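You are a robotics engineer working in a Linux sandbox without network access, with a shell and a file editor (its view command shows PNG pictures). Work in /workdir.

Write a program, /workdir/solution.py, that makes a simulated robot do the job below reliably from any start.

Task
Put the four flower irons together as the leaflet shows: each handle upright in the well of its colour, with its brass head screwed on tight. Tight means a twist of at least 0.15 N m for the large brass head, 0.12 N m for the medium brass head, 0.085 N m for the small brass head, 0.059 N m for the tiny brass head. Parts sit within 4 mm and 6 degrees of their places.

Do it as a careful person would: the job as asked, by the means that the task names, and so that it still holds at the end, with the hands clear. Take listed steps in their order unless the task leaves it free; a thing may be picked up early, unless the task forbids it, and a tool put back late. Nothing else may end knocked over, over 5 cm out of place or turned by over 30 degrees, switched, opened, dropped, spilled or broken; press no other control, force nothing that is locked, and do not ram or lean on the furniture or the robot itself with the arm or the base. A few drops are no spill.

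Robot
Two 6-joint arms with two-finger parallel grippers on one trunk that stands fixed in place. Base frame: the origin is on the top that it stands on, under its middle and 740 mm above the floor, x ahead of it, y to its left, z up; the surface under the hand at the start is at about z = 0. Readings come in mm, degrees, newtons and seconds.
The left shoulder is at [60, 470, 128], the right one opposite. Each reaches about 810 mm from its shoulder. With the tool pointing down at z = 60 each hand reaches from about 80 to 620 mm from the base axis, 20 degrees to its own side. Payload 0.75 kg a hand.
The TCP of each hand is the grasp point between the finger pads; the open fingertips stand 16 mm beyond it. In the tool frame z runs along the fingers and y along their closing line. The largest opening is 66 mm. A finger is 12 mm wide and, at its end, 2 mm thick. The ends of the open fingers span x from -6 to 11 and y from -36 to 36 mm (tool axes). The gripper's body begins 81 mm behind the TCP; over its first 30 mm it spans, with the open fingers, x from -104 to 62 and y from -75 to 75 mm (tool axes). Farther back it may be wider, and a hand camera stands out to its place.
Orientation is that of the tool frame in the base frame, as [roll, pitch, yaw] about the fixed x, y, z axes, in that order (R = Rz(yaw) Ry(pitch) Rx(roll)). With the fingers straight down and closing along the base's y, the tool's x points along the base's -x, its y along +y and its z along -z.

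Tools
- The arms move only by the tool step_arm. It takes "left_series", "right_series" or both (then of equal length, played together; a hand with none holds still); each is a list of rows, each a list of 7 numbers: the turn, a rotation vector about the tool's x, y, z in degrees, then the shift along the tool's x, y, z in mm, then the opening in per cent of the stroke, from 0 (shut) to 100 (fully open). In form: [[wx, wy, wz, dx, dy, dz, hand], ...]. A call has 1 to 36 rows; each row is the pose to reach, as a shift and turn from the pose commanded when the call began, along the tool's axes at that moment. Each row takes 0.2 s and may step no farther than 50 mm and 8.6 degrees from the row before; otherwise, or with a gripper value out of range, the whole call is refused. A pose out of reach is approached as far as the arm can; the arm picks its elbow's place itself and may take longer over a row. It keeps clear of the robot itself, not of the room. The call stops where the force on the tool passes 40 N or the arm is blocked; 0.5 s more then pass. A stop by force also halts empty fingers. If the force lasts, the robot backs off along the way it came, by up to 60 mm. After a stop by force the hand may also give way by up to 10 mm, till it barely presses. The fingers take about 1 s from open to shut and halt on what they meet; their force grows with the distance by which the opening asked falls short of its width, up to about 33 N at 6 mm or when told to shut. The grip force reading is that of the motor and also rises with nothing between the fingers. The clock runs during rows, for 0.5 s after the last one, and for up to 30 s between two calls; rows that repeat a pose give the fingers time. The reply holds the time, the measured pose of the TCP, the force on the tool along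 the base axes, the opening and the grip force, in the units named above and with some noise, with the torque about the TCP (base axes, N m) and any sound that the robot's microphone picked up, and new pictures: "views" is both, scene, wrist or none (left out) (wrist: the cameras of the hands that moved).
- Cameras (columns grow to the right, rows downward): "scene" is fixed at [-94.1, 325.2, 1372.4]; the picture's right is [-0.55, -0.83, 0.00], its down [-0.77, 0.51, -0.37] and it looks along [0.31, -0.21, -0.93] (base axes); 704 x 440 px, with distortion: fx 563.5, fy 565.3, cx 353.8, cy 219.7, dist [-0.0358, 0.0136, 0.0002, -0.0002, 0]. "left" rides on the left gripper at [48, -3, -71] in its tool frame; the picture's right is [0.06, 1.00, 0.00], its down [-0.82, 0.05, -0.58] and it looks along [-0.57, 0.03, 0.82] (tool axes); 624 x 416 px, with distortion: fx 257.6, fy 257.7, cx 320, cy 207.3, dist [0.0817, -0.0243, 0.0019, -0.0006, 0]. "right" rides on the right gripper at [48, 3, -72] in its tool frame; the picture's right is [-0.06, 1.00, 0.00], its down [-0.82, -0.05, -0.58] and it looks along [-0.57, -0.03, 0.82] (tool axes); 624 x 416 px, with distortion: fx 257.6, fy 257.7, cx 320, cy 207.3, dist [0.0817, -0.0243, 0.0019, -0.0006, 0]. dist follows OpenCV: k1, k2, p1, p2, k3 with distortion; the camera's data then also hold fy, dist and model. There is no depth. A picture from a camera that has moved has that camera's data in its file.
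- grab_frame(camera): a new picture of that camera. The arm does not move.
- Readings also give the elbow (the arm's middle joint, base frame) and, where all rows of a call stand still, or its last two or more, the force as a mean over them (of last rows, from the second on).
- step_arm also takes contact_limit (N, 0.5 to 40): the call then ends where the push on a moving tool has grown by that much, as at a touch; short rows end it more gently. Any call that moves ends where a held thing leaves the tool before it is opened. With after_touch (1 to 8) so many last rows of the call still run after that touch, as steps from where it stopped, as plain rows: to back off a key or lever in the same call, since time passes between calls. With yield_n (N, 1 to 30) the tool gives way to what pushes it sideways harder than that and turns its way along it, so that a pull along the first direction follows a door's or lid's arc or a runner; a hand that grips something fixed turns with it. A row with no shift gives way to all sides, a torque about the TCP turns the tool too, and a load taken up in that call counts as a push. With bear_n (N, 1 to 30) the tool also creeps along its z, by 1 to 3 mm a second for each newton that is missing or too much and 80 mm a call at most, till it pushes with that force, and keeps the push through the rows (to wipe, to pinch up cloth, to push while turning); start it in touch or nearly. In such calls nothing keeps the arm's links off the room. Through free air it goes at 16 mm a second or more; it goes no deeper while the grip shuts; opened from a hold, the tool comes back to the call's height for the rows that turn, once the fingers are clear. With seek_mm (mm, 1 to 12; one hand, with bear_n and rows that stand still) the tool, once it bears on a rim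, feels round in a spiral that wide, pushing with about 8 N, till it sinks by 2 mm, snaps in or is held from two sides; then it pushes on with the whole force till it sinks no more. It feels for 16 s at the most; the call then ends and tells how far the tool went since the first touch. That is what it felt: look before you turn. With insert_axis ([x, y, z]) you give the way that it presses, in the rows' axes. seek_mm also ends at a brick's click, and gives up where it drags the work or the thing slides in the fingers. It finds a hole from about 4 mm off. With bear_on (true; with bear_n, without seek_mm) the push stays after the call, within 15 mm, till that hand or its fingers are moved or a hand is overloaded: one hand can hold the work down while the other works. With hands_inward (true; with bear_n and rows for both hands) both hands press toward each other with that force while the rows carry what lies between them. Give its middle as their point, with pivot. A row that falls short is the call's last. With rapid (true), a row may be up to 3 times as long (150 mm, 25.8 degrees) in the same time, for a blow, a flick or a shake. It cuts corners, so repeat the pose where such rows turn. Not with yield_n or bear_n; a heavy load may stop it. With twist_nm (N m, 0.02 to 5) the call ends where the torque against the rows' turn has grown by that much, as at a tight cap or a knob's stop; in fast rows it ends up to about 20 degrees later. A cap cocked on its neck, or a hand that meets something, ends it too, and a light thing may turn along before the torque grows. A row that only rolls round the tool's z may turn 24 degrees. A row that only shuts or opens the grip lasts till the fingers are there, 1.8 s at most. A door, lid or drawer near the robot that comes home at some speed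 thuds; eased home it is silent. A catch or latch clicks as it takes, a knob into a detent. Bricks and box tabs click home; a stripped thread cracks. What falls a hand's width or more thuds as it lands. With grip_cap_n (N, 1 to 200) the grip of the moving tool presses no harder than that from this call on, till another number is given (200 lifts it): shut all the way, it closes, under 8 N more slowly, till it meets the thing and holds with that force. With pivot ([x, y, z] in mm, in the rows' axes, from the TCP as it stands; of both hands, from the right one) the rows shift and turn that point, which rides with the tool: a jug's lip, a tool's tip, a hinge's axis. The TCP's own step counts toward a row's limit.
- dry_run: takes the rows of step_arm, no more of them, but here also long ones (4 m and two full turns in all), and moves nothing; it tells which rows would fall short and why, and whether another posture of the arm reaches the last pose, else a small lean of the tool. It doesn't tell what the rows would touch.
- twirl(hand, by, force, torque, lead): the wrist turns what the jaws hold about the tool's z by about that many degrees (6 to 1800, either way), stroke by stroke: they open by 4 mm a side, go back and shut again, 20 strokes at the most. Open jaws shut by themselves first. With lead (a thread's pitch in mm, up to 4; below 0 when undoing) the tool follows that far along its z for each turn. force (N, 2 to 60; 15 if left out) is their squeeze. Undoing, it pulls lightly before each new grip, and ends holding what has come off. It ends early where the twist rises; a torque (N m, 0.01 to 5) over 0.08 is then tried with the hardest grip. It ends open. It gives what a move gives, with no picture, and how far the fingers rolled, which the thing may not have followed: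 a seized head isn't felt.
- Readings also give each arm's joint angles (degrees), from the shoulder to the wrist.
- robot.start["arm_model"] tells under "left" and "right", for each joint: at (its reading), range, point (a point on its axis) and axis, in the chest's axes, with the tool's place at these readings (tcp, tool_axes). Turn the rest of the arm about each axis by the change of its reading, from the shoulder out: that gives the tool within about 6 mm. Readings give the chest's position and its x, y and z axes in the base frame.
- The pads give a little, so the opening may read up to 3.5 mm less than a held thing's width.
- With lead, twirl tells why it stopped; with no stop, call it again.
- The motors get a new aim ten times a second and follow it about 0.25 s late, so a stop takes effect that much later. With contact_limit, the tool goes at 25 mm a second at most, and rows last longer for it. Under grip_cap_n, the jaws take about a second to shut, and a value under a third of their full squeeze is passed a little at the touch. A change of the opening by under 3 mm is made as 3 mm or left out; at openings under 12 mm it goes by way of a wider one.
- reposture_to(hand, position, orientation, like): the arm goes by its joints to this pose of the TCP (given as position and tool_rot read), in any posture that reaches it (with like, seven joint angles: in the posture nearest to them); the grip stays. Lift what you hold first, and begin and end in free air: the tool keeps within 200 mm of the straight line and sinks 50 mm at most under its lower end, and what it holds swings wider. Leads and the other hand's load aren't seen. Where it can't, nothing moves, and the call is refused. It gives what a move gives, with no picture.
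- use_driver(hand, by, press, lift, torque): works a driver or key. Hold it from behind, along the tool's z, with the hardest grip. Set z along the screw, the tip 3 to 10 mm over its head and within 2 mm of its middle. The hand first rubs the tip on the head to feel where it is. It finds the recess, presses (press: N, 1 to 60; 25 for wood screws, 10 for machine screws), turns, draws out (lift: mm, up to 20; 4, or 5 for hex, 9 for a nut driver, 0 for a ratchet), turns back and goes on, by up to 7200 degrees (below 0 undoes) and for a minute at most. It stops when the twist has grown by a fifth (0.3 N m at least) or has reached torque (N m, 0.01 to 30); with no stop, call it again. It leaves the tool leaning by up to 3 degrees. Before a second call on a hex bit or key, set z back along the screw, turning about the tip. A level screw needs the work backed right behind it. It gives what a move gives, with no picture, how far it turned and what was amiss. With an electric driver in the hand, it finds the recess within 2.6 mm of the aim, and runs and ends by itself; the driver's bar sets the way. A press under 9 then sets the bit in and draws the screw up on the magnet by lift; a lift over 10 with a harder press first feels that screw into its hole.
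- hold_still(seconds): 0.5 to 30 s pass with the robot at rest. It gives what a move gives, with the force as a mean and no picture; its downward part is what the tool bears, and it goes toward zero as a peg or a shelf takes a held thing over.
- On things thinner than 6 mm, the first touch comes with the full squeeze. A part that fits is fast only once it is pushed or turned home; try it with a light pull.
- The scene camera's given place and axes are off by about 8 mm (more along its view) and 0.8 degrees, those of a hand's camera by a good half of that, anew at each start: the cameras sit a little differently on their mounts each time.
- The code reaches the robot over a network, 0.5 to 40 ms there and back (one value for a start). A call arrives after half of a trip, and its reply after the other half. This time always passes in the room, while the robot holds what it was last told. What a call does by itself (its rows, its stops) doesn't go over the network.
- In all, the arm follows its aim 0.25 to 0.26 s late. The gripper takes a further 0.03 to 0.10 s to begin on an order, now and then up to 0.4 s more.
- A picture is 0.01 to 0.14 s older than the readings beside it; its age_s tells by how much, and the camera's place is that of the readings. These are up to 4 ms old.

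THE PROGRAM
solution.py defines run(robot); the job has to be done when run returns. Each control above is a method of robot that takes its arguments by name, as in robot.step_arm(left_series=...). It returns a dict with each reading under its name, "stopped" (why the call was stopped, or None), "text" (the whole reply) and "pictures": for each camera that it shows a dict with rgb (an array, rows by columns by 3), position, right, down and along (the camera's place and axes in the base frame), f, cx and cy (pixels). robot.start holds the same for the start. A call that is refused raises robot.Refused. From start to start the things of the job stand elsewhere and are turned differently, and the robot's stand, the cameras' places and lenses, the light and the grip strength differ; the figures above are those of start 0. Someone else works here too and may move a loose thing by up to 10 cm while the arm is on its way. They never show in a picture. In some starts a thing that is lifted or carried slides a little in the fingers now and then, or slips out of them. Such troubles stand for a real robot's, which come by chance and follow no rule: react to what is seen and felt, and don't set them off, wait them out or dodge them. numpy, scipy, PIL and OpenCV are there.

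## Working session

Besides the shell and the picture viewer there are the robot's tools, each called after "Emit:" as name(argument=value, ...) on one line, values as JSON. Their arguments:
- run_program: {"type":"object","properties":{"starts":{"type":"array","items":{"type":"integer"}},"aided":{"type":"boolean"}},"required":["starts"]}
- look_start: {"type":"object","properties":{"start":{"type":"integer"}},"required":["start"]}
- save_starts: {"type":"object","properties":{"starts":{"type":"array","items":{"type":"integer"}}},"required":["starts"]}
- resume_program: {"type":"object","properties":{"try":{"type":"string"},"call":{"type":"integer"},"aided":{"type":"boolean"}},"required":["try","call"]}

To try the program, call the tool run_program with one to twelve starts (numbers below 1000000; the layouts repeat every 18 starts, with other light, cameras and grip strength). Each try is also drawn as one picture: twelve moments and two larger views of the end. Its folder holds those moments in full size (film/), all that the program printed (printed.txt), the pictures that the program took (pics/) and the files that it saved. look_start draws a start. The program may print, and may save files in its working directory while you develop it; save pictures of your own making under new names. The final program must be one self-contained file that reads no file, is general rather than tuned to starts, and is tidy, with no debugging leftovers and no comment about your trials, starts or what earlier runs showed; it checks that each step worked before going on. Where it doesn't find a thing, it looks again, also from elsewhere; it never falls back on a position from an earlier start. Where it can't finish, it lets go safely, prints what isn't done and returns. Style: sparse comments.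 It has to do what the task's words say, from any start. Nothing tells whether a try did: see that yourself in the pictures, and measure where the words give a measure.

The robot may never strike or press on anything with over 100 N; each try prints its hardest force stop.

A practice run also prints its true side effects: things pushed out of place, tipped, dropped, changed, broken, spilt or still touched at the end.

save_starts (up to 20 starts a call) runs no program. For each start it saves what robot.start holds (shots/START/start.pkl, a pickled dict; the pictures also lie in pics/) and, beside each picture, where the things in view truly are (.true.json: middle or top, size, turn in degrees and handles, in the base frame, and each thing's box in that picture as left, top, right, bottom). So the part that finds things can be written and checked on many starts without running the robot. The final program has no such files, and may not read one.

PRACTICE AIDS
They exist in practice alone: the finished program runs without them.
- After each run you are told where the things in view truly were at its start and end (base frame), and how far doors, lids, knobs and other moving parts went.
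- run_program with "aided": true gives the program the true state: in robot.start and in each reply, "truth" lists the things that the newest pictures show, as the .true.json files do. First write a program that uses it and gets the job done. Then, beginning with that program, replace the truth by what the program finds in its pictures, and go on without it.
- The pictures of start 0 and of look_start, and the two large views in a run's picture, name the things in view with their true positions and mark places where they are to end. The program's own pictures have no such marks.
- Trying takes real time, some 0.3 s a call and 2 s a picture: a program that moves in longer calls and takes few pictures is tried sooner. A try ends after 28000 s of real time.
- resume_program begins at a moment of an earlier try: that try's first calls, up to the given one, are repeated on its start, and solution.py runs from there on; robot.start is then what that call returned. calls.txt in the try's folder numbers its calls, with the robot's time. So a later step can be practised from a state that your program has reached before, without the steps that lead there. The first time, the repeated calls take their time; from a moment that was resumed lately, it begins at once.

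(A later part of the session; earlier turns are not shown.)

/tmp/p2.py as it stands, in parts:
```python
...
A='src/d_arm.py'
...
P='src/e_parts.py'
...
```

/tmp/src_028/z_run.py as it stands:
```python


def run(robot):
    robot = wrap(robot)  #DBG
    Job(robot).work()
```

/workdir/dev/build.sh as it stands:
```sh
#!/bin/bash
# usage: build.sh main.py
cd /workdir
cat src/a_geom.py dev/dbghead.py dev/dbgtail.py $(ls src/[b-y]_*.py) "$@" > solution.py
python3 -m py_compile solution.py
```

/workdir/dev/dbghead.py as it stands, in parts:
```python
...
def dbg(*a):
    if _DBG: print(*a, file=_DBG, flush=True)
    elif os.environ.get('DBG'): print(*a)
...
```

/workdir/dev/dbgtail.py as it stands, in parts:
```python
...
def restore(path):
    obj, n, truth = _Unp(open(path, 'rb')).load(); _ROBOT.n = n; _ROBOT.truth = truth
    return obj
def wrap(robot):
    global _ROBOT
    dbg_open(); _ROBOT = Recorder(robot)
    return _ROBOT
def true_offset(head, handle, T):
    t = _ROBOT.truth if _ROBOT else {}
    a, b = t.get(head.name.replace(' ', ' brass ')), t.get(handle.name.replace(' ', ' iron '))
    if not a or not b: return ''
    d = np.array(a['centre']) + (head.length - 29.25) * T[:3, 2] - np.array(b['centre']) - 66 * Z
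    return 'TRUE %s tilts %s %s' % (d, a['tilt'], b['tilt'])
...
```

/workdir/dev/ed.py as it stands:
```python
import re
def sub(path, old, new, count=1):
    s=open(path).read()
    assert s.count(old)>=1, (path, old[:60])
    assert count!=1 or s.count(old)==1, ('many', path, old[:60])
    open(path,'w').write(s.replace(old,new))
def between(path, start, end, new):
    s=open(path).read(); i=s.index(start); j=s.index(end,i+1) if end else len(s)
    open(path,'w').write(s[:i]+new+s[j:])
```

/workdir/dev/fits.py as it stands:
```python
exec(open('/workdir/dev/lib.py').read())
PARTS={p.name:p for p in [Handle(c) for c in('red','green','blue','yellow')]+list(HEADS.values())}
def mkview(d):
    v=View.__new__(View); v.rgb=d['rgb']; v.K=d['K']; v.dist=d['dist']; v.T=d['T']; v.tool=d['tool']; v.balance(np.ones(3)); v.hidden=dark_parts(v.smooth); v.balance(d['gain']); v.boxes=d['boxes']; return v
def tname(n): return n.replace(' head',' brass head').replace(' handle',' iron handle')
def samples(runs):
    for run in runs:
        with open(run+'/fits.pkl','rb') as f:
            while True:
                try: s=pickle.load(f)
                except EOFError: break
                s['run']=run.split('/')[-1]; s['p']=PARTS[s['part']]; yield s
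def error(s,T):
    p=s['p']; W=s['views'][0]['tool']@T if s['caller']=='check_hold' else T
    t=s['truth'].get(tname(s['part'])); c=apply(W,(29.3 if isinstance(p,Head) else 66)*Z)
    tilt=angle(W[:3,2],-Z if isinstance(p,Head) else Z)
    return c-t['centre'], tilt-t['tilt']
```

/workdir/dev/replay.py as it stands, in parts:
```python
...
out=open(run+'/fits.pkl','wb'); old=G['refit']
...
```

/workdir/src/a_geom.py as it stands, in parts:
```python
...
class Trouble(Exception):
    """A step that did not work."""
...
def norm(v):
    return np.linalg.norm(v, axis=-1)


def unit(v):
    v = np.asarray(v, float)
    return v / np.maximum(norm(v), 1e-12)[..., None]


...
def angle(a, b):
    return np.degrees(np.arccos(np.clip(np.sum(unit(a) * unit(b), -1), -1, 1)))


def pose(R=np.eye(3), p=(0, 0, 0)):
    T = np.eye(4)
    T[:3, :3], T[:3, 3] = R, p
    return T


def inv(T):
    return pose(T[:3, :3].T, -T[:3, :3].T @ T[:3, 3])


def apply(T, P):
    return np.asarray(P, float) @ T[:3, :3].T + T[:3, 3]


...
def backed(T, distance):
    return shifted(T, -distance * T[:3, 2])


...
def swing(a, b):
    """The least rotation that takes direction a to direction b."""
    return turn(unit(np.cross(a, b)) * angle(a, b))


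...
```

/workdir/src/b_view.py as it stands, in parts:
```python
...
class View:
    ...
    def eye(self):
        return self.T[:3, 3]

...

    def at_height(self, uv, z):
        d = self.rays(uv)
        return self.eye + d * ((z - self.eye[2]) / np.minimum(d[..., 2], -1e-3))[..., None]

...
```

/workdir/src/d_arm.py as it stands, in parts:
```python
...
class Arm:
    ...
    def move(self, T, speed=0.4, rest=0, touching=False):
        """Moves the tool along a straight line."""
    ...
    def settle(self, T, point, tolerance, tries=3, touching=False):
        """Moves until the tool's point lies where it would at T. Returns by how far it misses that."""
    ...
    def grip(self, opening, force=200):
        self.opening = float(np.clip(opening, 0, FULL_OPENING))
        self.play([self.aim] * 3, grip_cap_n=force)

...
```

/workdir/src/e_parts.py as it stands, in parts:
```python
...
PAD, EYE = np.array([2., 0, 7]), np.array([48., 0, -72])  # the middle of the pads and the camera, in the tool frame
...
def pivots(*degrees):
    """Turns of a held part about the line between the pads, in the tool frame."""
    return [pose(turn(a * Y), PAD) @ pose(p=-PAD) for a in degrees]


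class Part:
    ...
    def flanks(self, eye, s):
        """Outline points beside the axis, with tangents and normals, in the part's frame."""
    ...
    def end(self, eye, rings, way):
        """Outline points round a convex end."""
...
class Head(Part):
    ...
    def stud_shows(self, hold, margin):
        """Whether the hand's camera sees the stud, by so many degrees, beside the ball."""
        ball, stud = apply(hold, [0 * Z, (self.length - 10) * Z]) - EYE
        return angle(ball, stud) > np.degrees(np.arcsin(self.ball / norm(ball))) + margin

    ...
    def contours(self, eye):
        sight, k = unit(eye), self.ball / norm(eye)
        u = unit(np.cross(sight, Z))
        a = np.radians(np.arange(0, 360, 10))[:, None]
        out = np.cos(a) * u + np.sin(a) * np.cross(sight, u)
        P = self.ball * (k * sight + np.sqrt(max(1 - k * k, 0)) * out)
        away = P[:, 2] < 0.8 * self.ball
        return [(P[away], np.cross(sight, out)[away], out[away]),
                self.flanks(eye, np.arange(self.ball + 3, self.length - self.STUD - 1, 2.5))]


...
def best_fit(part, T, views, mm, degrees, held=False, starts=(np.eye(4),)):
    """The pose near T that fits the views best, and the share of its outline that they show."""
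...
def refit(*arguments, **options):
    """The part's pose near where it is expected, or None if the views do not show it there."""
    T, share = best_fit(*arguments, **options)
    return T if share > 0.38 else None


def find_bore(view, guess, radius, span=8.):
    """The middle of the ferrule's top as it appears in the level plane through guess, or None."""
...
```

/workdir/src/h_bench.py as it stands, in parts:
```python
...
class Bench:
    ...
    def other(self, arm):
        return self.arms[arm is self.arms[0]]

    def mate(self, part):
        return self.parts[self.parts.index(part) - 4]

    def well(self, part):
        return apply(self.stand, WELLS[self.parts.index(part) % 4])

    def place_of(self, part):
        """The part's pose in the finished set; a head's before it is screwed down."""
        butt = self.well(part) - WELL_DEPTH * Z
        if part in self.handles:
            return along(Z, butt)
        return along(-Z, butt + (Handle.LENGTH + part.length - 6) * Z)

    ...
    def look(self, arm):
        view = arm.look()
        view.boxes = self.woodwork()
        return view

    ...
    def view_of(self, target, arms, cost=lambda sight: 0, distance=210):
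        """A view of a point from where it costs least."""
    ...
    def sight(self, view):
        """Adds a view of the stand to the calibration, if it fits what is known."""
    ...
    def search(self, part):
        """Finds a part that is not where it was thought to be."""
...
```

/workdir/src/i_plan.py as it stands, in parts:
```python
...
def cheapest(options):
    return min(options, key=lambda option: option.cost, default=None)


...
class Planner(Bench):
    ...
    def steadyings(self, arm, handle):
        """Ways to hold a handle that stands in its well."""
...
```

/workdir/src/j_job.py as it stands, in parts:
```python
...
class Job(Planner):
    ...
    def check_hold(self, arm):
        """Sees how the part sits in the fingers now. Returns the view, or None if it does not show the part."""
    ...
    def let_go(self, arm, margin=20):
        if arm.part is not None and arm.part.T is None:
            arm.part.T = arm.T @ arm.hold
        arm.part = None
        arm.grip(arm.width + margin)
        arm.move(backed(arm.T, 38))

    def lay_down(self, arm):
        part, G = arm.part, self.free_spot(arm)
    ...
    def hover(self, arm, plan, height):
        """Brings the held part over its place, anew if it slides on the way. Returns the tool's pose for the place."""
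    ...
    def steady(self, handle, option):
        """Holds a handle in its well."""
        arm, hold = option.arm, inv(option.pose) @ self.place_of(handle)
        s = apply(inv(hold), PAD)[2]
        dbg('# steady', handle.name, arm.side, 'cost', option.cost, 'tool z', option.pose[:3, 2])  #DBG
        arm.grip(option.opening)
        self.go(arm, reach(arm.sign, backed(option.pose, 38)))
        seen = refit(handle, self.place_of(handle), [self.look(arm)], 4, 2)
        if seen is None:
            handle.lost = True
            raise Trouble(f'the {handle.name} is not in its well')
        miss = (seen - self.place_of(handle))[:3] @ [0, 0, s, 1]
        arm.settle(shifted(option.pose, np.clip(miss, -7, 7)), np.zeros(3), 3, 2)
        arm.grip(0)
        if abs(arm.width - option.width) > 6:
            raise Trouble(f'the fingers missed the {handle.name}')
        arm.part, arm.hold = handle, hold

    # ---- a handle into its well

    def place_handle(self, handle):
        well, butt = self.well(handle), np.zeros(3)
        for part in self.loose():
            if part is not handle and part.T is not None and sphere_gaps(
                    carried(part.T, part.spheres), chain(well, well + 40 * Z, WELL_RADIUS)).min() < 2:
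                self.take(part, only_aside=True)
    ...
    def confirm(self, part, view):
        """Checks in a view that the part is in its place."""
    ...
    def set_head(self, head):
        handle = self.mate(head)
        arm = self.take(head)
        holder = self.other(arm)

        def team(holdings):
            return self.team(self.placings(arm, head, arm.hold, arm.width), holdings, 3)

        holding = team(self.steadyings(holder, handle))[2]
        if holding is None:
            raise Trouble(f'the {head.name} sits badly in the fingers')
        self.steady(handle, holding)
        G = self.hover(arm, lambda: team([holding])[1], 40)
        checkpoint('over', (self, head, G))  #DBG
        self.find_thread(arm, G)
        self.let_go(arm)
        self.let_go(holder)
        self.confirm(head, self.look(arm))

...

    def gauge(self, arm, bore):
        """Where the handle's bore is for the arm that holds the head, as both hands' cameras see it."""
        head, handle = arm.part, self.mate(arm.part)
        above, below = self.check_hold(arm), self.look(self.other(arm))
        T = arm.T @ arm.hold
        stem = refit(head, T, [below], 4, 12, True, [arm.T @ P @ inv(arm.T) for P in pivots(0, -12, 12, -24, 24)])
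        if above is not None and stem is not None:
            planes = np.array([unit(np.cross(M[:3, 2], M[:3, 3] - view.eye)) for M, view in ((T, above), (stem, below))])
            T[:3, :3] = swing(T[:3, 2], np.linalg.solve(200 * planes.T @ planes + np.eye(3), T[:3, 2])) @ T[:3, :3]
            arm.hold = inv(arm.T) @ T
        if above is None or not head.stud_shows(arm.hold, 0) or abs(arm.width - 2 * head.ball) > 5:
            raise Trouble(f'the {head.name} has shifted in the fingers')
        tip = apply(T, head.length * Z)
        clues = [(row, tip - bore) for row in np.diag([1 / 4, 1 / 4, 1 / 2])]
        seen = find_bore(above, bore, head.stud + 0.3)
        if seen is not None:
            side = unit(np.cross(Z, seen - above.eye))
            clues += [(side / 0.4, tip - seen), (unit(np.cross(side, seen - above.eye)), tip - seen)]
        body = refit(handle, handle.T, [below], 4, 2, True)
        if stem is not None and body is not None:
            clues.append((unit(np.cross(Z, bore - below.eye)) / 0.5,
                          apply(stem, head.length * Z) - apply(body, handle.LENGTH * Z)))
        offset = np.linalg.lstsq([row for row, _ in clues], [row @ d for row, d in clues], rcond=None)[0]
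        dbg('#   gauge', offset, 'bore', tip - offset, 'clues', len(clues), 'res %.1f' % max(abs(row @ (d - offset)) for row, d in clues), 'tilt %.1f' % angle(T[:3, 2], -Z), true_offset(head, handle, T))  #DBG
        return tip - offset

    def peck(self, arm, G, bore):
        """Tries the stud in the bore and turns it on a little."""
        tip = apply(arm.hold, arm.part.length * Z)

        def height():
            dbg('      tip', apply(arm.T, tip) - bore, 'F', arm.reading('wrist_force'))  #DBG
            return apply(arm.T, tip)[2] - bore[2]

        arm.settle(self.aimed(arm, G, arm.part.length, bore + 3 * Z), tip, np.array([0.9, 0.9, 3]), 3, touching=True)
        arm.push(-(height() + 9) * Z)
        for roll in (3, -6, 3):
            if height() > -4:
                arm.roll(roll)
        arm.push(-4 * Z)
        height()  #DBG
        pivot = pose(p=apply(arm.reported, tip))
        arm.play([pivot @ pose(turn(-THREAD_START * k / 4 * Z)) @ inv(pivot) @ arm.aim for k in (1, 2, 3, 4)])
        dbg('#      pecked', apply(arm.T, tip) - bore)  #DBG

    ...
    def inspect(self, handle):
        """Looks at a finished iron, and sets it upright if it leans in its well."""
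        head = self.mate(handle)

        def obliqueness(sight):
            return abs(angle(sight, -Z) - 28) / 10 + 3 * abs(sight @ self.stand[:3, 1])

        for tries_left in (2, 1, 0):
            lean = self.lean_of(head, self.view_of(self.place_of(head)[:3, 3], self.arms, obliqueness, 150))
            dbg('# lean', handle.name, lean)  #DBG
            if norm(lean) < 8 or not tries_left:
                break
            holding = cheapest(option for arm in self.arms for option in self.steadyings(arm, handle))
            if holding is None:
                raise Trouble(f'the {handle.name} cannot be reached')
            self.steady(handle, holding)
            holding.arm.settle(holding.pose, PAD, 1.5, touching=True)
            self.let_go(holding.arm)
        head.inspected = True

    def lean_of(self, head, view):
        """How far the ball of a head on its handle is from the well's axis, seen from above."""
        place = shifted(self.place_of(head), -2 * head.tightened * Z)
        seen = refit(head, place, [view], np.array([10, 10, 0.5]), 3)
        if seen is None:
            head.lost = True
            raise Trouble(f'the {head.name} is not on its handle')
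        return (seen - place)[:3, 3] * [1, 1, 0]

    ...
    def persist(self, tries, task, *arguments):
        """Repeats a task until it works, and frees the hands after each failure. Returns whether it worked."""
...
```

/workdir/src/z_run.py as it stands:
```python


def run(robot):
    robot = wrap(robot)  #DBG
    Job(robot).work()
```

```bash
cd /workdir; sed -n '508,560p' runs/030_start27/dbg.txt | grep -v refit | cut -c1-200; grep -h 'pecked' runs/030*/dbg.txt | tr '\n' ' ' | sed 's/# *pecked//g'; grep -h '^# confirm.*head' runs/030*/dbg.txt | cut -c1-70
```

```text
   [call 258 picture {'camera': 'right'}]
    hold [ 1.95 -0.55  4.83] [-0.98  0.03  0.18] slant 79.80717339767726 w 25.8 0.7702702702702703
=== checkpoint over call 258
   right 4 rows at [285.46 100.49 228.42] lag [ 1.8  -1.85  5.42] F [0.5 1.9 1.1] w 24.1 33.3 t 445.6  
     settle [0.03 0.71 4.61]
   right 1 rows at [285.4   99.82 223.18] lag [ 0.92 -1.87  4.93] F [1.1 1.4 1.2] w 24.1 33.2 t 446.3  
     settle [-0.4  -0.26 -0.65]
   [call 261 picture {'camera': 'right'}]
    hold [ 0.57 -0.86  2.24] [-0.98  0.05  0.18] slant 79.80746839442139 w 24.1 0.6666666666666666
   [call 262 picture {'camera': 'left'}]
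      bore [1.  0.5] 0.61
#   gauge [-0.09 -1.97 12.88] bore [285.07 108.1  137.61] clues 6 res 1.3 tilt 3.4 TRUE [ 0.49 -0.48  9.33] tilts 3 1
   right 2 rows at [288.35 103.43 212.43] lag [ 2.84 -4.84  0.29] F [-3.7 -6.3 -0.6] w 23.9 32.3 t 447.7  
     settle [ 1.47 -2.89 -1.1 ]
   right 1 rows at [288.07 103.63 212.44] lag [ 2.87 -4.61  0.21] F [-3.2 -6.4  0.3] w 23.9 32.3 t 448.4  
     settle [ 1.37 -2.77 -1.09]
   right 1 rows at [287.91 103.72 212.36] lag [ 2.99 -4.46  0.05] F [-3.  -6.  -0.2] w 23.8 33.0 t 449.1  
     settle [ 1.32 -2.64 -1.17]
      tip [ 1.32 -2.64  1.83] F [-3.  -6.  -0.2]
   right 3 rows at [287.47 106.48 212.22] lag [ 2.09 -1.66 10.48] F [-1.  -1.7  4. ] w 23.8 33.0 t 450.3  
      tip [1.04 1.48 1.73] F [-1.  -1.7  4. ]
   right 1 rows at [288.27 106.96 212.07] lag [ 2.79 -1.16 10.28] F [0.8 0.2 3.6] w 23.8 33.0 t 451.0  
      tip [-0.58  1.88  1.66] F [0.8 0.2 3.6]
   right 1 rows at [283.59 108.05 211.86] lag [-2.01 -0.16 10.08] F [-0.3  0.9  4.8] w 23.8 32.7 t 451.8  
      tip [0.52 4.04 1.43] F [-0.3  0.9  4.8]
   right 1 rows at [285.6  107.91 211.82] lag [-0.01 -0.26 10.08] F [-0.3  0.2  3.1] w 23.8 33.0 t 452.5  
   right 3 rows at [286.   108.39 211.81] lag [ 0.29  0.24 13.98] F [-0.5 -0.1  5.6] w 23.8 33.4 t 453.7  
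      tip [-0.23  4.18  1.36] F [-0.5 -0.1  5.6]
   right 4 rows at [289.28 111.73 211.2 ] lag [ 1.94  1.5  14.78] F [3.6 6.7 5.9] w 23.8 33.0 t 455.0  
#      pecked [2.68 8.01 0.77]
   right 5 rows at [288.86 111.29 215.67] lag [  1.37  -1.6  -20.83] F [ 0.3 -0.2 -5.4] w 23.8 32.8 t 456.5  
#      rise 4.4 F [ 0.3 -0.2 -5.4]
   right 3 rows at [288.36 112.16 223.44] lag [  1.47  -0.6  -19.73] F [ 0.9 -1.2 -4.3] w 23.8 33.1 t 457.6  
#      rise 12.0 F [ 0.9 -1.2 -4.3]
   right 8 rows at [285.09 104.38 219.01] lag [-4.47 -2.38 -2.31] F [-4.6 -6.2 -1.3] w 23.8 33.2 t 459.8  
     settle [-2.29 -2.46 -3.52]
   right 1 rows at [285.33 105.71 222.62] lag [-4.84 -2.15 -2.81] F [-4.  -5.4 -0.8] w 23.8 33.9 t 460.5  
     settle [-1.09 -0.25  0.09]
   [call 276 picture {'camera': 'right'}]
    hold [ 1.2  -0.81  1.09] [-0.97  0.02  0.23] slant 76.78122469919715 w 23.8 0.7361111111111112
   [call 277 picture {'camera': 'left'}]
 [ 3.92  5.64 -2.97]  [2.68 8.01 0.77]  [5.46 8.48 4.17]  [ 5.93  6.48 -1.77]  [-0.21  3.34 -8.18]  [ 4.59  7.05 -0.7 ]  [ 3.93  4.36 -5.75]  [-0.55  1.26 -2.1 ]  [-0.3  -0.19 -4.21]  [ 4.82  4.97 -5.43]  [ 4.27  4.54 -3.26]  [ 5.96  0.81 -0.65]  [ 5.11  3.96 -5.84]  [ 1.94  3.36 -4.85]  [ 2.94  3.34 -5.59]  [-1.61  1.72 -5.28]  [ 3.53  1.11 -1.49]  [-1.36  3.13 -5.73]  [ 1.72  1.92 -3.74]  [ 0.39  0.42 -3.94]  [ 2.4  -1.09 -6.06]  [ 5.28  0.82 -6.34]  [-1.71 -1.09 -4.27]  [ 5.04  3.1  -5.72]  [ 2.41  2.08 -6.07]  [ 1.57  2.96 -7.87]  [ 2.17  6.27 -4.04]  [ 6.09  4.97 -5.4 ]  [-0.7   3.38 -4.42]  [ 3.78  2.86 -5.61] # confirm large head (array([-1.35,  3.52, -1.38]), np.float64(4.27994
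# confirm medium head (array([11.54,  9.22, -1.  ]), np.float64(3.9539
# confirm small head (array([-2.19,  4.11, -4.84]), np.float64(1.36442
# confirm tiny head (array([-0.43,  4.46, -3.38]), np.float64(0.948517
# confirm large head (array([-1.39,  2.37, -0.38]), np.float64(4.26470
# confirm medium head (array([ 0.07,  4.18, -0.08]), np.float64(1.0612
# confirm small head (array([-2.72,  3.18, -1.63]), np.float64(3.65724
# confirm tiny head (array([-2.05,  0.77, -2.66]), np.float64(2.217248
# confirm large head (array([-1.34,  1.95, -0.47]), np.float64(3.43779
# confirm medium head (array([-2.55,  0.96, -2.26]), np.float64(2.8690
# confirm small head (array([ 0.1 ,  3.85, -2.23]), np.float64(2.90332
# confirm tiny head (array([ 0.02,  1.63, -2.71]), np.float64(0.676168
# confirm large head (array([ 1.61, -0.03, -1.08]), np.float64(4.75184
# confirm medium head (array([ 1.24,  2.92, -3.16]), np.float64(0.9053
# confirm small head (array([-0.27, -0.38, -1.57]), np.float64(1.65125
# confirm tiny head (array([-0.13,  1.54, -2.83]), np.float64(1.485428
# confirm large head (array([ 0.95, -2.74,  0.55]), np.float64(5.13948
# confirm medium head (array([-1.76,  0.73, -1.89]), np.float64(2.9317
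# confirm small head (array([ 1.59,  0.81, -1.25]), np.float64(0.74726
# confirm tiny head (array([ 0.78,  1.29, -1.52]), np.float64(2.085653
# confirm large head (array([-1.68,  1.88,  0.96]), np.float64(6.51310
# confirm medium head (array([-2.44,  4.73, -1.21]), np.float64(1.7081
# confirm small head (array([ 1.  ,  3.32, -0.27]), np.float64(0.68063
# confirm tiny head (array([-1.64,  1.75, -0.49]), np.float64(2.316157
```

```bash
cd /workdir; sed -n '1293,1345p' runs/030_start27/dbg.txt | grep -v 'felt' | cut -c1-200;  grep -h 'TRUE head' runs/030*/dbg.txt | cut -c1-200; grep -h '^# lean' runs/030*/dbg.txt | awk '{$1="";$2="";$4="";print}' | tr '\n' ' '
```

```text
# tighten tiny head right cost 1.2353999692349529 tool z [-0. -0. -1.]
# steady yellow handle left cost 2.541397510249356 tool z [ 0.91  0.33 -0.26]
   left 3 rows at [246.42 -33.53 135.19] lag [  3.34  -0.73 -14.2 ] F [ 0.5  0.4 -2.8] w 49.0 0.1 t 937.1  {'grip_cap_n': 200}
   left 4 rows at [243.99 -44.87 127.31] lag [ 4.94 -0.47 -3.24] F [ 0.2 10.1  0.5] w 49.0 0.0 t 938.5  
   [call 647 picture {'camera': 'left'}]
      refit yellow handle 10 shift [1.35 0.59 0.66] axis [-0.32 -0.71 -0.01] 49 0.98
   left 5 rows at [276.91 -30.69 109.74] lag [ -0.53  -2.14 -13.18] F [  0.5 -11.2  -2.3] w 49.0 0.1 t 940.1  
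     settle [-1.33  0.38 -2.66]
   left 3 rows at [276.73 -30.31 110.55] lag [ -0.73  -1.74 -12.38] F [-0.8  2.6  0.8] w 26.6 32.8 t 941.6  {'grip_cap_n': 200}
   right 3 rows at [292.62 -70.91 215.1 ] lag [-1.22  0.47 -1.41] F [ 1.2  1.8 -0.7] w 30.2 0.1 t 942.9  {'grip_cap_n': 200}
   right 36 rows at [273.42 -26.81 253.37] lag [ 0.73 -3.45  1.53] F [-2.1 -5.3 -3.5] w 30.2 0.1 t 950.8  
   right 10 rows at [284.1  -26.35 245.68] lag [ 0.85 -2.74  1.88] F [-4.2 -9.7 -4.8] w 30.2 0.0 t 953.3  
   [call 653 picture {'camera': 'right'}]
      refit tiny head 10 shift [-1.56  5.41 -0.43] axis [ 1.48 -2.48  0.07] 50 0.78
   right 4 rows at [282.61 -22.49 208.48] lag [ 3.78  0.05 -6.35] F [4.4 9.6 3.8] w 30.2 0.1 t 954.8  
     settle [ 1.27  1.29 -1.52]
   right 1 rows at [280.8  -23.84 210.9 ] lag [ 3.54  0.44 -6.45] F [ 5.6 10.3  3.2] w 30.2 0.1 t 955.5  
     settle [-0.54 -0.03  0.9 ]
   right 1 rows at [280.51 -23.73 211.2 ] lag [ 3.24  0.54 -6.15] F [4.6 7.5 2.8] w 30.2 0.0 t 956.2  
   right 1 rows at [280.42 -23.72 211.09] lag [ 3.14  0.54 -6.25] F [3.9 6.4 1.8] w 30.2 0.0 t 957.0  
   right 1 rows at [280.21 -23.86 211.14] lag [ 2.94  0.44 -6.15] F [2.1 3.9 0.8] w 30.2 0.0 t 957.7  
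   right 1 rows at [279.92 -23.95 211.27] lag [ 2.64  0.34 -6.05] F [2.3 3.6 0.6] w 30.2 0.0 t 958.5  
   right 3 rows at [280.35 -24.27 211.41] lag [ 3.14  0.04 -5.85] F [3.3 6.6 2.2] w 14.2 23.7 t 960.0  {'grip_cap_n': 26}
   right 2 rows at [279.89 -23.42 211.75] lag [ 2.64  0.84 -5.55] F [3.7 7.8 1.8] w 14.2 24.4 t 960.9  
   right 2 rows at [279.61 -23.36 211.81] lag [ 2.34  0.94 -5.45] F [2.6 5.  0.3] w 14.2 23.8 t 961.8  
   right 2 rows at [279.59 -24.86 211.62] lag [ 2.34 -0.56 -5.65] F [-0.1 -0.2  0.4] w 14.2 23.7 t 962.8  
   right 2 rows at [279.81 -25.34 212.07] lag [ 2.54 -1.06 -5.25] F [ 0.9 -1.2 -0.1] w 14.2 24.1 t 963.8  
   right 2 rows at [279.92 -25.75 212.13] lag [ 2.74 -1.46 -5.15] F [3.8 5.5 2.5] w 14.2 23.2 t 964.7  
   right 2 rows at [280.02 -25.96 212.22] lag [ 2.84 -1.66 -5.05] F [1.7 2.7 0.4] w 14.2 24.4 t 965.6  
   right 1 rows at [280.04 -25.75 212.42] lag [ 2.84 -1.46 -4.85] F [ 0.8 -0.7 -0.1] w 14.2 23.9 t 966.5  
#    stroke idle 0.061 twist 0.000 w 14.2 [280.04 -25.75 212.42] 
   right 3 rows at [279.75 -25.16 212.25] lag [ 2.54 -0.86 -5.05] F [2.4 3.8 0.9] w 30.2 0.0 t 967.8  {'grip_cap_n': 200}
   right 7 rows at [279.38 -24.74 212.48] lag [ 2.14 -0.46 -4.85] F [2.5 5.2 2. ] w 30.2 0.0 t 969.8  
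   right 7 rows at [279.52 -25.05 212.74] lag [ 2.34 -0.76 -4.55] F [ 1.4  1.8 -1. ] w 30.2 0.1 t 971.9  
   right 1 rows at [279.55 -25.03 213.04] lag [ 0.03 -1.89  2.37] F [-1.3 -3.4 -0.4] w 30.2 0.1 t 972.6  
     settle [-1.79 -1.19  3.04]
   right 1 rows at [281.02 -24.38 210.06] lag [-0.11 -2.29  1.99] F [-3.8 -7.9 -3. ] w 30.2 0.1 t 973.3  
     settle [-0.33 -0.61  0.06]
   right 1 rows at [281.88 -23.31 209.89] lag [ 0.69 -1.19  1.89] F [0.7 0.7 1.9] w 30.2 0.1 t 974.0  
   right 1 rows at [282.02 -23.51 209.87] lag [ 0.89 -1.39  1.89] F [ 0.5 -0.3  1.9] w 30.2 0.0 t 974.7  
   right 1 rows at [281.74 -22.89 209.89] lag [ 0.59 -0.79  1.89] F [1.6 2.2 1.9] w 30.2 0.1 t 975.5  
   right 1 rows at [281.72 -23.59 209.8 ] lag [ 0.59 -1.49  1.79] F [-0.9 -2.2 -0.6] w 30.2 0.0 t 976.2  
   right 3 rows at [281.29 -23.37 209.06] lag [ 0.19 -1.29  0.99] F [-0.8 -3.5  0.1] w 12.7 23.4 t 977.9  {'grip_cap_n': 26}
   right 2 rows at [282.03 -23.31 208.91] lag [ 0.89 -1.19  0.89] F [2.7 3.3 2.8] w 12.5 22.4 t 978.8  
   right 2 rows at [281.81 -23.8  208.93] lag [ 0.69 -1.69  0.89] F [-0.8 -2.7  0.5] w 12.5 22.3 t 979.7  
#    stroke idle 0.068 twist 0.196 w 37.4 [286.23 169.23 220.82] TRUE head [285.0, 169.0, 182.0] -14.0 1 handle [284.0, 170.0, 76.0] -65.0 1
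#    stroke idle 0.065 twist 0.222 w 27.0 [294.82 108.27 215.88] TRUE head [293.0, 109.0, 177.0] -75.0 4 handle [286.0, 105.0, 76.0] -74.0 4
#    stroke idle 0.062 twist 0.158 w 20.5 [284.14  39.94 215.44] TRUE head [283.0, 39.0, 174.0] -57.0 1 handle [283.0, 38.0, 76.0] -79.0 1
#    stroke idle 0.064 twist 0.103 w 12.0 [281.39 -22.41 208.56] TRUE head [283.0, -24.0, 178.0] -111.0 2 handle [283.0, -27.0, 83.0] -96.0 2
#    stroke idle 0.071 twist 0.225 w 37.4 [334.99 120.4  218.13] TRUE head [332.0, 119.0, 182.0] -43.0 0 handle [332.0, 120.0, 76.0] -53.0 0
#    stroke idle 0.069 twist 0.151 w 25.2 [345.08  60.52 212.34] TRUE head [338.0, 53.0, 177.0] -60.0 2 handle [335.0, 53.0, 76.0] -68.0 2
#    stroke idle 0.071 twist 0.248 w 26.9 [338.37  53.72 221.88] TRUE head [337.0, 54.0, 177.0] -66.0 1 handle [334.0, 54.0, 76.0] -68.0 1
#    stroke idle 0.060 twist 0.160 w 20.7 [336.02 -15.6  215.31] TRUE head [332.0, -16.0, 175.0] -59.0 1 handle [333.0, -14.0, 76.0] -66.0 1
#    stroke idle 0.074 twist 0.095 w 14.3 [336.59 -74.72 213.1 ] TRUE head [334.0, -77.0, 171.0] -112.0 1 handle [334.0, -79.0, 76.0] -76.0 1
#    stroke idle 0.050 twist 0.236 w 37.4 [337.32 124.54 221.48] TRUE head [333.0, 121.0, 182.0] -49.0 1 handle [333.0, 120.0, 76.0] 150.0 1
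#    stroke idle 0.054 twist 0.200 w 27.0 [335.14  53.85 217.58] TRUE head [331.0, 51.0, 177.0] -41.0 1 handle [332.0, 52.0, 76.0] -71.0 1
#    stroke idle 0.061 twist 0.143 w 20.5 [337.69 -14.39 216.26] TRUE head [332.0, -15.0, 174.0] -55.0 1 handle [333.0, -13.0, 76.0] -66.0 1
#    stroke idle 0.062 twist 0.092 w 14.4 [335.64 -78.06 212.36] TRUE head [332.0, -80.0, 171.0] -112.0 1 handle [333.0, -80.0, 76.0] -78.0 1
#    stroke idle 0.064 twist 0.247 w 37.4 [336.44 122.   224.77] TRUE head [333.0, 119.0, 182.0] -56.0 0 handle [334.0, 119.0, 76.0] 156.0 0
#    stroke idle 0.067 twist 0.204 w 24.4 [334.42  59.72 213.59] TRUE head [332.0, 58.0, 185.0] -63.0 2 handle [332.0, 54.0, 84.0] -79.0 2
#    stroke idle 0.066 twist 0.185 w 20.6 [336.63 -15.24 213.82] TRUE head [333.0, -16.0, 174.0] -167.0 1 handle [333.0, -14.0, 76.0] -65.0 1
#    stroke idle 0.064 twist 0.131 w 14.2 [336.65 -79.31 210.94] TRUE head [333.0, -81.0, 171.0] -117.0 1 handle [334.0, -80.0, 76.0] -83.0 0
#    stroke idle 0.046 twist 0.223 w 37.4 [335.37  72.38 224.47] TRUE head [333.0, 72.0, 182.0] 107.0 1 handle [334.0, 70.0, 76.0] 134.0 1
#    stroke idle 0.060 twist 0.165 w 26.8 [332.82   1.28 217.31] TRUE head [332.0, 4.0, 180.0] -79.0 0 handle [332.0, 4.0, 79.0] -75.0 0
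#    stroke idle 0.052 twist 0.172 w 20.6 [334.94 -65.54 213.63] TRUE head [334.0, -64.0, 174.0] -81.0 1 handle [333.0, -63.0, 76.0] -95.0 1
#    stroke idle 0.055 twist 0.118 w 14.2 [ 333.62 -133.76  210.65] TRUE head [332.0, -132.0, 171.0] 13.0 1 handle [333.0, -130.0, 76.0] -89.0 1
#    stroke idle 0.058 twist 0.261 w 37.4 [285.23  69.6  220.82] TRUE head [283.0, 70.0, 182.0] -22.0 0 handle [283.0, 69.0, 76.0] -166.0 0
#    stroke idle 0.072 twist 0.213 w 27.0 [283.89   1.83 218.45] TRUE head [283.0, 3.0, 177.0] -65.0 0 handle [283.0, 3.0, 76.0] -97.0 0
#    stroke idle 0.048 twist 0.183 w 20.5 [282.16 -64.53 213.01] TRUE head [284.0, -63.0, 174.0] -61.0 0 handle [284.0, -64.0, 76.0] -72.0 0
#    stroke idle 0.055 twist 0.131 w 14.2 [ 280.82 -129.91  210.52] TRUE head [282.0, -129.0, 171.0] -89.0 0 handle [283.0, -129.0, 76.0] -86.0 0
  red  [-1.51 0.71 -0. ]   green  [11.07 7.16 -0. ]   green  [11.01 7.35 -0. ]   green  [10.96 11.72 -0. ]   blue  [ 0.97 0.26 -0. ]   yellow  [-0.13 0.36 -0. ]   red  [-1.79 0.6 -0. ]   green  [11.36 12.05 -0. ]   green  [11.52 11.94 -0. ]   green  [11.28 11.71 -0. ]   blue  [-0.3 0.41 -0. ]   red  [-1.98 -1.25 -0. ]   green  [ 1.4 0.8 -0. ]   blue  [-1.85 -1.68 -0. ]   yellow  [-0.01 3.72 -0. ]   red  [-2.37 -0.76 -0. ]   green  [ 0.31 0.48 -0. ]   blue  [ 0.1 0.28 -0. ]   red  [ 1.59 -0.35 -0. ]   green  [-1.11 -1.19 -0. ]   blue  [ 0.54 -1. -0. ]   yellow  [ 0.13 -1.14 -0. ]   red  [ 1.41 -0.41 -0. ]   green  [ 2.17 0.77 -0. ]   blue  [ 2.17 -0.07 -0. ]   red  [ 1.31 0.98 -0. ]   green  [-0.61 1.48 -0. ]   blue  [ 0.48 1.19 -0. ]   yellow  [ 0.75 0.11 -0. ]   red  [ 1.64 0.63 -0. ]   green  [-0.8 -0.58 -0. ]   blue  [ 1.12 -1.04 -0. ]   red  [ 0.35 -0.58 -0. ]   green  [-2.18 1.05 -0. ]   blue  [-0.31 0.91 -0. ]   yellow  [ 0.43 -0.16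 -0. ]   red  [ 0.79 -0.54 -0. ]   green  [-1.56 0.23 -0. ]   blue  [-0.59 0.71 -0. ]   red  [ 1.65 0.37 -0. ]   green  [ 2.68 1.7 -0. ]   blue  [-0.08 -0.6 -0. ]   yellow  [-1.06 -0.23 -0. ]   red  [ 1.5 0.91 -0. ]   green  [ 2.36 1.44 -0. ]   blue  [ 0.25 -0.7 -0. ] 
```

```bash
cd /workdir; cat > dev/gstat.py <<'E'
import re,sys,glob,numpy as np
np.set_printoptions(precision=1,suppress=True,linewidth=200)
for d in sorted(glob.glob('/workdir/runs/%s_start*'%sys.argv[1])):
    for l in open(d+'/dbg.txt'):
        if l.startswith('# pick') : who=l.split()[2]+' '+l[l.index('axis'):l.index('tool')]
        if l.startswith('#   gauge'):
            v=[np.array(x.split(),float) for x in re.findall(r'\[([^\]]*)\]',l)]
            print(d[-2:],who,'err',v[0]-v[2] if len(v)>2 else '',re.search(r'clues.*tilt \S+',l).group(0))
        if 'pecked' in l: print('      ',l.strip())
E
python3 dev/gstat.py 030 | grep -v pecked
```

```text
27 large axis [-0.98  0.    0.17]  err [-0.8 -2.5  3.1] clues 6 res 0.7 tilt 0.9
27 medium axis [-0.98 -0.    0.17]  err [-0.6 -1.5  3.6] clues 6 res 1.3 tilt 3.4
27 medium axis [-0.98 -0.    0.17]  err [-0.5 -2.   5.2] clues 6 res 0.8 tilt 6.8
27 medium axis [-0.98 -0.    0.17]  err [ 2.  -1.5  7.2] clues 6 res 0.5 tilt 5.1
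27 medium axis [-0.98 -0.    0.17]  err [-0.  -2.2  5.8] clues 6 res 0.6 tilt 0.7
27 medium axis [-0.98 -0.    0.17]  err [-0.6 -2.1  5.9] clues 6 res 0.2 tilt 2.7
27 small axis [-0.91  0.    0.42]  err [-0.9  1.5 -2. ] clues 6 res 1.8 tilt 10.9
27 small axis [-0.91  0.    0.42]  err [ 1.2 -0.8 -0.9] clues 6 res 1.4 tilt 0.7
27 tiny axis [-0.91  0.    0.42]  err [ 0.3 -0.8  2.4] clues 6 res 0.7 tilt 0.9
27 tiny axis [-0.91  0.    0.42]  err [ 0.  -0.9  1.7] clues 6 res 0.3 tilt 5.9
27 tiny axis [-0.91  0.    0.42]  err [ 1.2 -1.3  1.2] clues 6 res 0.4 tilt 0.5
28 large axis [-0.98 -0.    0.17]  err [-0.6 -0.1  2.9] clues 6 res 1.6 tilt 2.2
28 medium axis [-0.98 -0.    0.17]  err [-0.2 -0.2  2.6] clues 6 res 0.4 tilt 0.9
28 small axis [-0.98  0.    0.17]  err [ 0.8 -1.9  4.1] clues 6 res 0.8 tilt 0.7
28 small axis [-0.98  0.    0.17]  err [-0.6 -1.5  8.1] clues 6 res 2.1 tilt 0.5
28 tiny axis [-0.91  0.    0.42]  err [ 0.  -0.3  3.9] clues 6 res 0.6 tilt 0.6
28 tiny axis [-0.91  0.    0.42]  err [ 0.6 -1.5  4.5] clues 6 res 0.4 tilt 3.2
29 large axis [-0.98  0.    0.17]  err [0.1 0.2 1.5] clues 6 res 0.1 tilt 1.6
29 medium axis [-0.95 -0.    0.31]  err [ 0.5 -1.5  2.1] clues 6 res 0.5 tilt 1.3
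29 small axis [-0.98 -0.    0.17]  err [ 1.4 -1.8  1.9] clues 6 res 0.3 tilt 1.9
29 tiny axis [-0.91  0.    0.42]  err [1.  0.6 1.7] clues 6 res 0.4 tilt 0.6
29 tiny axis [-0.91  0.    0.42]  err [1.2 0.7 1.6] clues 6 res 0.3 tilt 5.0
29 tiny axis [-0.91  0.    0.42]  err [1.1 0.4 2.1] clues 6 res 0.3 tilt 1.1
30 large axis [-0.98 -0.    0.17]  err [ 0.7 -1.1  2.8] clues 6 res 0.9 tilt 0.8
30 medium axis [-0.98  0.    0.17]  err [0.1 0.6 1.6] clues 6 res 0.6 tilt 1.0
30 small axis [-0.91 -0.    0.42]  err [-1.1 -1.3  0.4] clues 6 res 0.4 tilt 2.3
30 tiny axis [-0.91 -0.    0.42]  err [-0.1 -0.5  0.5] clues 6 res 0.4 tilt 0.3
31 large axis [-0.98  0.    0.17]  err [0.6 0.4 2.1] clues 6 res 0.9 tilt 2.3
31 medium axis [-0.95 -0.    0.31]  err [-1.1 -1.7  3.4] clues 6 res 0.4 tilt 2.0
31 small axis [-0.98 -0.    0.17]  err [0.2 0.6 0.2] clues 6 res 0.5 tilt 2.6
31 tiny axis [ 0.21 -0.    0.98]  err [ 0.7  1.2 -1. ] clues 6 res 0.6 tilt 3.8
32 large axis [-0.98 -0.    0.17]  err [ 0.1 -0.   2.5] clues 6 res 0.7 tilt 1.7
32 medium axis [-0.95 -0.    0.31]  err [ 0.3 -2.1  2.9] clues 6 res 1.4 tilt 0.3
32 medium axis [-0.95 -0.    0.31]  err [ 0.1 -1.6  2.9] clues 6 res 0.4 tilt 0.5
32 small axis [-0.98 -0.    0.17]  err [ 0.5 -1.   2. ] clues 6 res 0.4 tilt 0.2
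32 tiny axis [-0.91  0.    0.42]  err [1.1 0.5 0.4] clues 6 res 0.8 tilt 0.4
```

```bash
cd /workdir; export OMP_NUM_THREADS=1; (for s in 27 28 29; do python3 dev/replay.py runs/030_start$s; done > /tmp/r1.txt 2>&1 &  for s in 30 31 32; do python3 dev/replay.py runs/030_start$s; done > /tmp/r2.txt 2>&1; wait); grep 'to call\|diverged' /tmp/r1.txt /tmp/r2.txt; python3 - <<'E'
import sys; sys.path.insert(0,'dev')
from ed import *
sub('src/e_parts.py',"""        return [(P[away], np.cross(sight, out)[away], out[away]),
                self.flanks(eye, np.arange(self.ball + 3, self.length - self.STUD - 1, 2.5))]""","""        contours = [(P[away], np.cross(sight, out)[away], out[away]),
                    self.flanks(eye, np.arange(self.ball + 3, self.length - self.STUD - 1, 2.5))]
        stud = [self.flanks(eye, self.length - np.array([5.5, 4, 2.5])), self.end(eye, self.profile[-4:], 1)]
        return contours + stud * int(eye[2] > 25)""")
E
cat > /tmp/t7.py <<'E'
exec(open('/workdir/dev/fits.py').read())
import sys
for s in samples(sorted(glob.glob('/workdir/runs/030_start*'))):
    if s['caller']!='gauge': continue
    p=s['p']; v=mkview(s['views'][0])
    if 'head' in s['part']:
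        head=p; T=s['T']; stem,sh=best_fit(p,T,[v],4,12,True,s['starts']); hs=s
    else:
        body,sb=best_fit(p,s['T'],[v],4,2,True)
        a,b=s['truth'][tname(head.name)],s['truth'][tname(p.name)]
        true=np.array(a['centre'])+(head.length-29.25)*stem[:3,2]-np.array(b['centre'])-66*Z
        d=apply(stem,head.length*Z)-apply(body,132*Z); top=apply(body,132*Z); sight=unit(top-v.eye); side=unit(np.cross(Z,sight)); up=np.cross(sight,side)
        print(s['run'][-2:],s['n'],head.name[:3],'eye z %3.0f'%apply(inv(T),v.eye)[2],'shares %.2f %.2f'%(sh,sb),'side %4.1f up %4.1f depth %4.1f'%((d-true)@side,(d-true)@up,(d-true)@sight),'sight z %.2f'%sight[2])
E
python3 /tmp/t7.py
```

```text
/tmp/r1.txt:/workdir/runs/030_start27 to call 767
/tmp/r1.txt:/workdir/runs/030_start28 to call 716
/tmp/r1.txt:/workdir/runs/030_start29 to call 671
/tmp/r2.txt:/workdir/runs/030_start30 to call 671
/tmp/r2.txt:/workdir/runs/030_start31 to call 658
/tmp/r2.txt:/workdir/runs/030_start32 to call 733
27 120 lar eye z 141 shares 0.81 0.82 side -2.4 up  2.0 depth  3.0 sight z 0.50
27 262 med eye z 144 shares 0.76 0.69 side -1.8 up  0.9 depth  3.1 sight z 0.61
27 277 med eye z 148 shares 0.73 0.65 side -1.7 up  1.3 depth  4.7 sight z 0.61
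27 280 med eye z 145 shares 0.73 0.73 side -1.6 up  0.6 depth  3.5 sight z 0.61
27 284 med eye z 141 shares 0.74 0.63 side -2.1 up  1.2 depth  2.7 sight z 0.61
27 298 med eye z 145 shares 0.76 0.71 side -1.9 up  1.3 depth  3.0 sight z 0.61
27 469 sma eye z 128 shares 0.80 0.78 side -2.4 up  1.0 depth  4.6 sight z 0.52
27 472 sma eye z 134 shares 0.67 0.78 side -1.7 up -3.0 depth -1.4 sight z 0.52
27 615 tin eye z 117 shares 0.67 0.76 side -0.8 up -1.6 depth -4.6 sight z 0.42
27 629 tin eye z 122 shares 0.67 0.71 side -0.8 up -2.2 depth -2.4 sight z 0.42
27 632 tin eye z 119 shares 1.00 0.68 side -1.5 up  1.6 depth -2.0 sight z 0.42
28 112 lar eye z 149 shares 0.84 0.77 side -0.6 up  1.1 depth  2.3 sight z 0.59
28 260 med eye z 150 shares 0.71 0.55 side -0.2 up  0.5 depth  1.0 sight z 0.67
28 429 sma eye z 139 shares 0.94 0.76 side -2.1 up  1.1 depth  0.9 sight z 0.55
28 441 sma eye z 132 shares 0.70 0.81 side -0.7 up -1.0 depth  0.8 sight z 0.59
28 597 tin eye z 129 shares 0.88 0.72 side -0.3 up  1.5 depth  2.8 sight z 0.55
28 611 tin eye z 136 shares 0.69 0.76 side -1.5 up -0.9 depth  0.0 sight z 0.55
29 105 lar eye z 152 shares 0.72 0.85 side -0.2 up  1.4 depth  1.5 sight z 0.60
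29 259 med eye z 144 shares 0.70 0.53 side -1.6 up -0.8 depth -0.6 sight z 0.60
29 408 sma eye z 136 shares 0.89 0.70 side -1.8 up  0.6 depth  1.5 sight z 0.59
29 552 tin eye z 132 shares 0.89 0.63 side  0.6 up  1.3 depth  2.2 sight z 0.57
29 566 tin eye z 141 shares 0.83 0.61 side  0.6 up  1.1 depth  2.5 sight z 0.56
29 569 tin eye z 134 shares 0.93 0.63 side  0.5 up  0.7 depth  1.7 sight z 0.56
30 123 lar eye z 147 shares 0.82 0.65 side  1.5 up  1.3 depth  2.6 sight z 0.58
30 269 med eye z 150 shares 0.78 0.54 side  0.5 up  1.1 depth  1.6 sight z 0.68
30 411 sma eye z 129 shares 0.98 0.73 side  1.4 up  2.2 depth  6.3 sight z 0.47
30 566 tin eye z 135 shares 1.00 0.56 side -0.5 up  1.8 depth  1.8 sight z 0.60
31 104 lar eye z 149 shares 0.86 0.77 side -0.1 up  1.6 depth  8.2 sight z 0.57
31 249 med eye z 138 shares 0.90 0.69 side -1.3 up  2.0 depth  3.7 sight z 0.52
31 401 sma eye z 142 shares 0.87 0.81 side  0.3 up  1.9 depth  1.6 sight z 0.53
31 549 tin eye z 138 shares 0.66 0.74 side  0.8 up -3.9 depth -0.8 sight z 0.52
32 140 lar eye z 151 shares 0.75 0.76 side  0.2 up  0.6 depth  1.7 sight z 0.56
32 286 med eye z 139 shares 0.88 0.55 side -2.2 up  0.4 depth  1.0 sight z 0.56
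32 289 med eye z 137 shares 0.92 0.56 side -1.6 up  0.3 depth  0.5 sight z 0.56
32 439 sma eye z 129 shares 1.00 0.78 side -0.9 up  1.6 depth  2.6 sight z 0.48
32 617 tin eye z 124 shares 1.00 0.62 side  0.6 up  1.1 depth  1.5 sight z 0.47
```

```bash
cd /workdir; export OMP_NUM_THREADS=1; python3 - <<'E'
import sys; sys.path.insert(0,'dev')
from ed import *
sub('/tmp/t7.py',"True,s['starts'])","True,s['starts']+[pose(p=z*Z) for z in(-6,6)])")
between('src/j_job.py','    def gauge(self, arm, bore):','    def peck(','''    def gauge(self, arm, bore):
        """Where the handle's bore is for the arm that holds the head, as both hands' cameras see it."""
        head, handle = arm.part, self.mate(arm.part)
        above, below = self.check_hold(arm), self.look(self.other(arm))
        T = arm.T @ arm.hold
        starts = [arm.T @ P @ inv(arm.T) for P in pivots(0, -12, 12, -24, 24)] + [pose(p=z * Z) for z in (-6, 6)]
        stem, body = refit(head, T, [below], 4, 12, True, starts), refit(handle, handle.T, [below], 4, 2, True)
        if above is not None and stem is not None:
            planes = unit([np.cross(M[:3, 2], M[:3, 3] - view.eye) for M, view in ((T, above), (stem, below))])
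            T[:3, :3] = swing(T[:3, 2], np.linalg.solve(200 * planes.T @ planes + np.eye(3), T[:3, 2])) @ T[:3, :3]
            arm.hold = inv(arm.T) @ T
        if above is None or not head.stud_shows(arm.hold, 0) or abs(arm.width - 2 * head.ball) > 5:
            raise Trouble(f'the {head.name} has shifted in the fingers')
        tip, seen = apply(T, head.length * Z), find_bore(above, bore, head.stud + 0.3)
        clues = [(np.diag([1 / 4, 1 / 4, 1 / 3]), tip - bore)]
        if seen is not None:
            clues.append((above.across(seen) / [[0.4], [1.5]], tip - seen))
        if stem is not None and body is not None:
            clues.append((below.across(bore) / [[0.5], [0.8]],
                          apply(stem, head.length * Z) - apply(body, handle.LENGTH * Z)))
        offset = np.linalg.solve(sum(A.T @ A for A, _ in clues), sum(A.T @ A @ d for A, d in clues))
        dbg('#   gauge', offset, 'bore', tip - offset, 'clues', len(clues), 'res %.1f' % max(abs(A @ (d - offset)).max() for A, d in clues), 'tilt %.1f' % angle(T[:3, 2], -Z), true_offset(head, handle, T))  #DBG
        return tip - offset

''')
sub('src/b_view.py','''    def at_height(self''','''    def across(self, point):
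        """The level and the rising direction across the line of sight to a point."""
        side = np.cross(Z, point - self.eye)
        return unit([side, np.cross(side, point - self.eye)])

    def at_height(self''')
E
python3 /tmp/t7.py | awk '{print $1,$2,$3,$8,$9,"up",$13}' | paste - - -
```

```text
27 120 lar 0.82 0.82 up 2.0	27 262 med 0.76 0.69 up 0.9	27 277 med 0.73 0.65 up 1.3
27 280 med 0.73 0.73 up 0.6	27 284 med 0.74 0.63 up 1.2	27 298 med 0.76 0.71 up 1.3
27 469 sma 0.80 0.78 up 1.0	27 472 sma 0.92 0.78 up -0.5	27 615 tin 0.82 0.76 up 4.7
27 629 tin 0.67 0.71 up -2.2	27 632 tin 1.00 0.68 up 1.6	28 112 lar 0.84 0.77 up 1.1
28 260 med 0.74 0.55 up 2.1	28 429 sma 0.94 0.76 up 1.1	28 441 sma 0.70 0.81 up -1.0
28 597 tin 0.88 0.72 up 1.5	28 611 tin 0.81 0.76 up 2.8	29 105 lar 0.72 0.85 up 1.4
29 259 med 0.70 0.53 up -0.8	29 408 sma 0.89 0.70 up 0.6	29 552 tin 0.89 0.63 up 1.3
29 566 tin 0.83 0.61 up 1.1	29 569 tin 0.93 0.63 up 0.7	30 123 lar 0.82 0.65 up 1.3
30 269 med 0.78 0.54 up 1.1	30 411 sma 0.98 0.73 up 2.2	30 566 tin 1.00 0.56 up 1.8
31 104 lar 0.86 0.77 up 1.6	31 249 med 0.90 0.69 up 2.0	31 401 sma 0.88 0.81 up 2.0
31 549 tin 0.74 0.74 up 2.0	32 140 lar 0.75 0.76 up 0.6	32 286 med 0.88 0.55 up 0.4
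32 289 med 0.92 0.56 up 0.3	32 439 sma 1.00 0.78 up 1.6	32 617 tin 1.00 0.62 up 1.1
```

```bash
cd /workdir; export OMP_NUM_THREADS=1; python3 - <<'E'
import sys; sys.path.insert(0,'dev')
from ed import *
J='src/j_job.py'
sub(J,"[[0.5], [0.8]]","[[0.5], [1]]")
sub(J,'''        """Holds a handle in its well."""''','''        """Holds a handle in its well. Returns the tool's pose."""''')
sub(J,'''        arm.part, arm.hold = handle, hold

''','''        arm.part, arm.hold = handle, hold
        return arm.T

    def leave_standing(self, arm, T):
        """Lets go of a steadied handle with the tool at T."""
        arm.settle(T, PAD, np.array([1.5, 1.5, 4]))
        self.let_go(arm)

''')
sub(J,'''        self.steady(handle, holding)
        G = self.hover(''','''        stance = self.steady(handle, holding)
        G = self.hover(''')
sub(J,'''        self.let_go(holder)
        self.confirm(head''','''        self.leave_standing(holder, stance)
        self.confirm(head''')
sub(J,'''        self.steady(handle, holding)
        arm.grip(opening)''','''        stance = self.steady(handle, holding)
        arm.grip(opening)''')
sub(J,'''        arm.move(backed(arm.T, 38))
        self.let_go(holding.arm)
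''','''        arm.move(backed(arm.T, 38))
        self.leave_standing(holding.arm, stance)
''')
between(J,'''        for tries_left in (2, 1, 0):''','''    def lean_of(''','''        for attempt in range(5):
            lean = self.lean_of(head, self.view_of(self.place_of(head)[:3, 3], self.arms, obliqueness, 150))
            dbg('# lean', handle.name, lean)  #DBG
            if norm(lean) < 7:
                head.inspected = True
                return
            self.set_upright(handle, lean, 1.5 + attempt % 3)
        raise Trouble(f'the {handle.name} leans in its well')

    def set_upright(self, handle, lean, beyond):
        """Tips a leaning iron back, so many mm beyond the well's axis, since its butt has slid the other way."""
        holding = cheapest(option for arm in self.arms for option in self.steadyings(arm, handle))
        if holding is None:
            raise Trouble(f'the {handle.name} cannot be reached')
        T = self.steady(handle, holding)
        R = swing(lean + 180 * Z, Z) @ T[:3, :3]
        target = np.r_[(apply(holding.pose, PAD) - beyond * unit(lean))[:2], apply(T, PAD)[2]]
        self.leave_standing(holding.arm, pose(R, target - R @ PAD))

''')
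E
dev/build.sh src/z_run.py; ls runs/030_start27/ | grep ck_step; cat > /tmp/res.py <<'E'


def run(robot):
    robot = wrap(robot)
    job = restore('/workdir/runs/030_start27/ck_step_396.pkl')
    job.persist(2, job.assemble, job.handles[1])
E
dev/build.sh /tmp/res.py
```

```text
ck_step_137.pkl
ck_step_216.pkl
ck_step_218.pkl
ck_step_241.pkl
ck_step_315.pkl
ck_step_396.pkl
ck_step_425.pkl
ck_step_447.pkl
ck_step_487.pkl
ck_step_568.pkl
ck_step_570.pkl
ck_step_593.pkl
ck_step_61.pkl
ck_step_644.pkl
ck_step_732.pkl
ck_step_734.pkl
ck_step_737.pkl
ck_step_764.pkl
ck_step_766.pkl
ck_step_83.pkl
```

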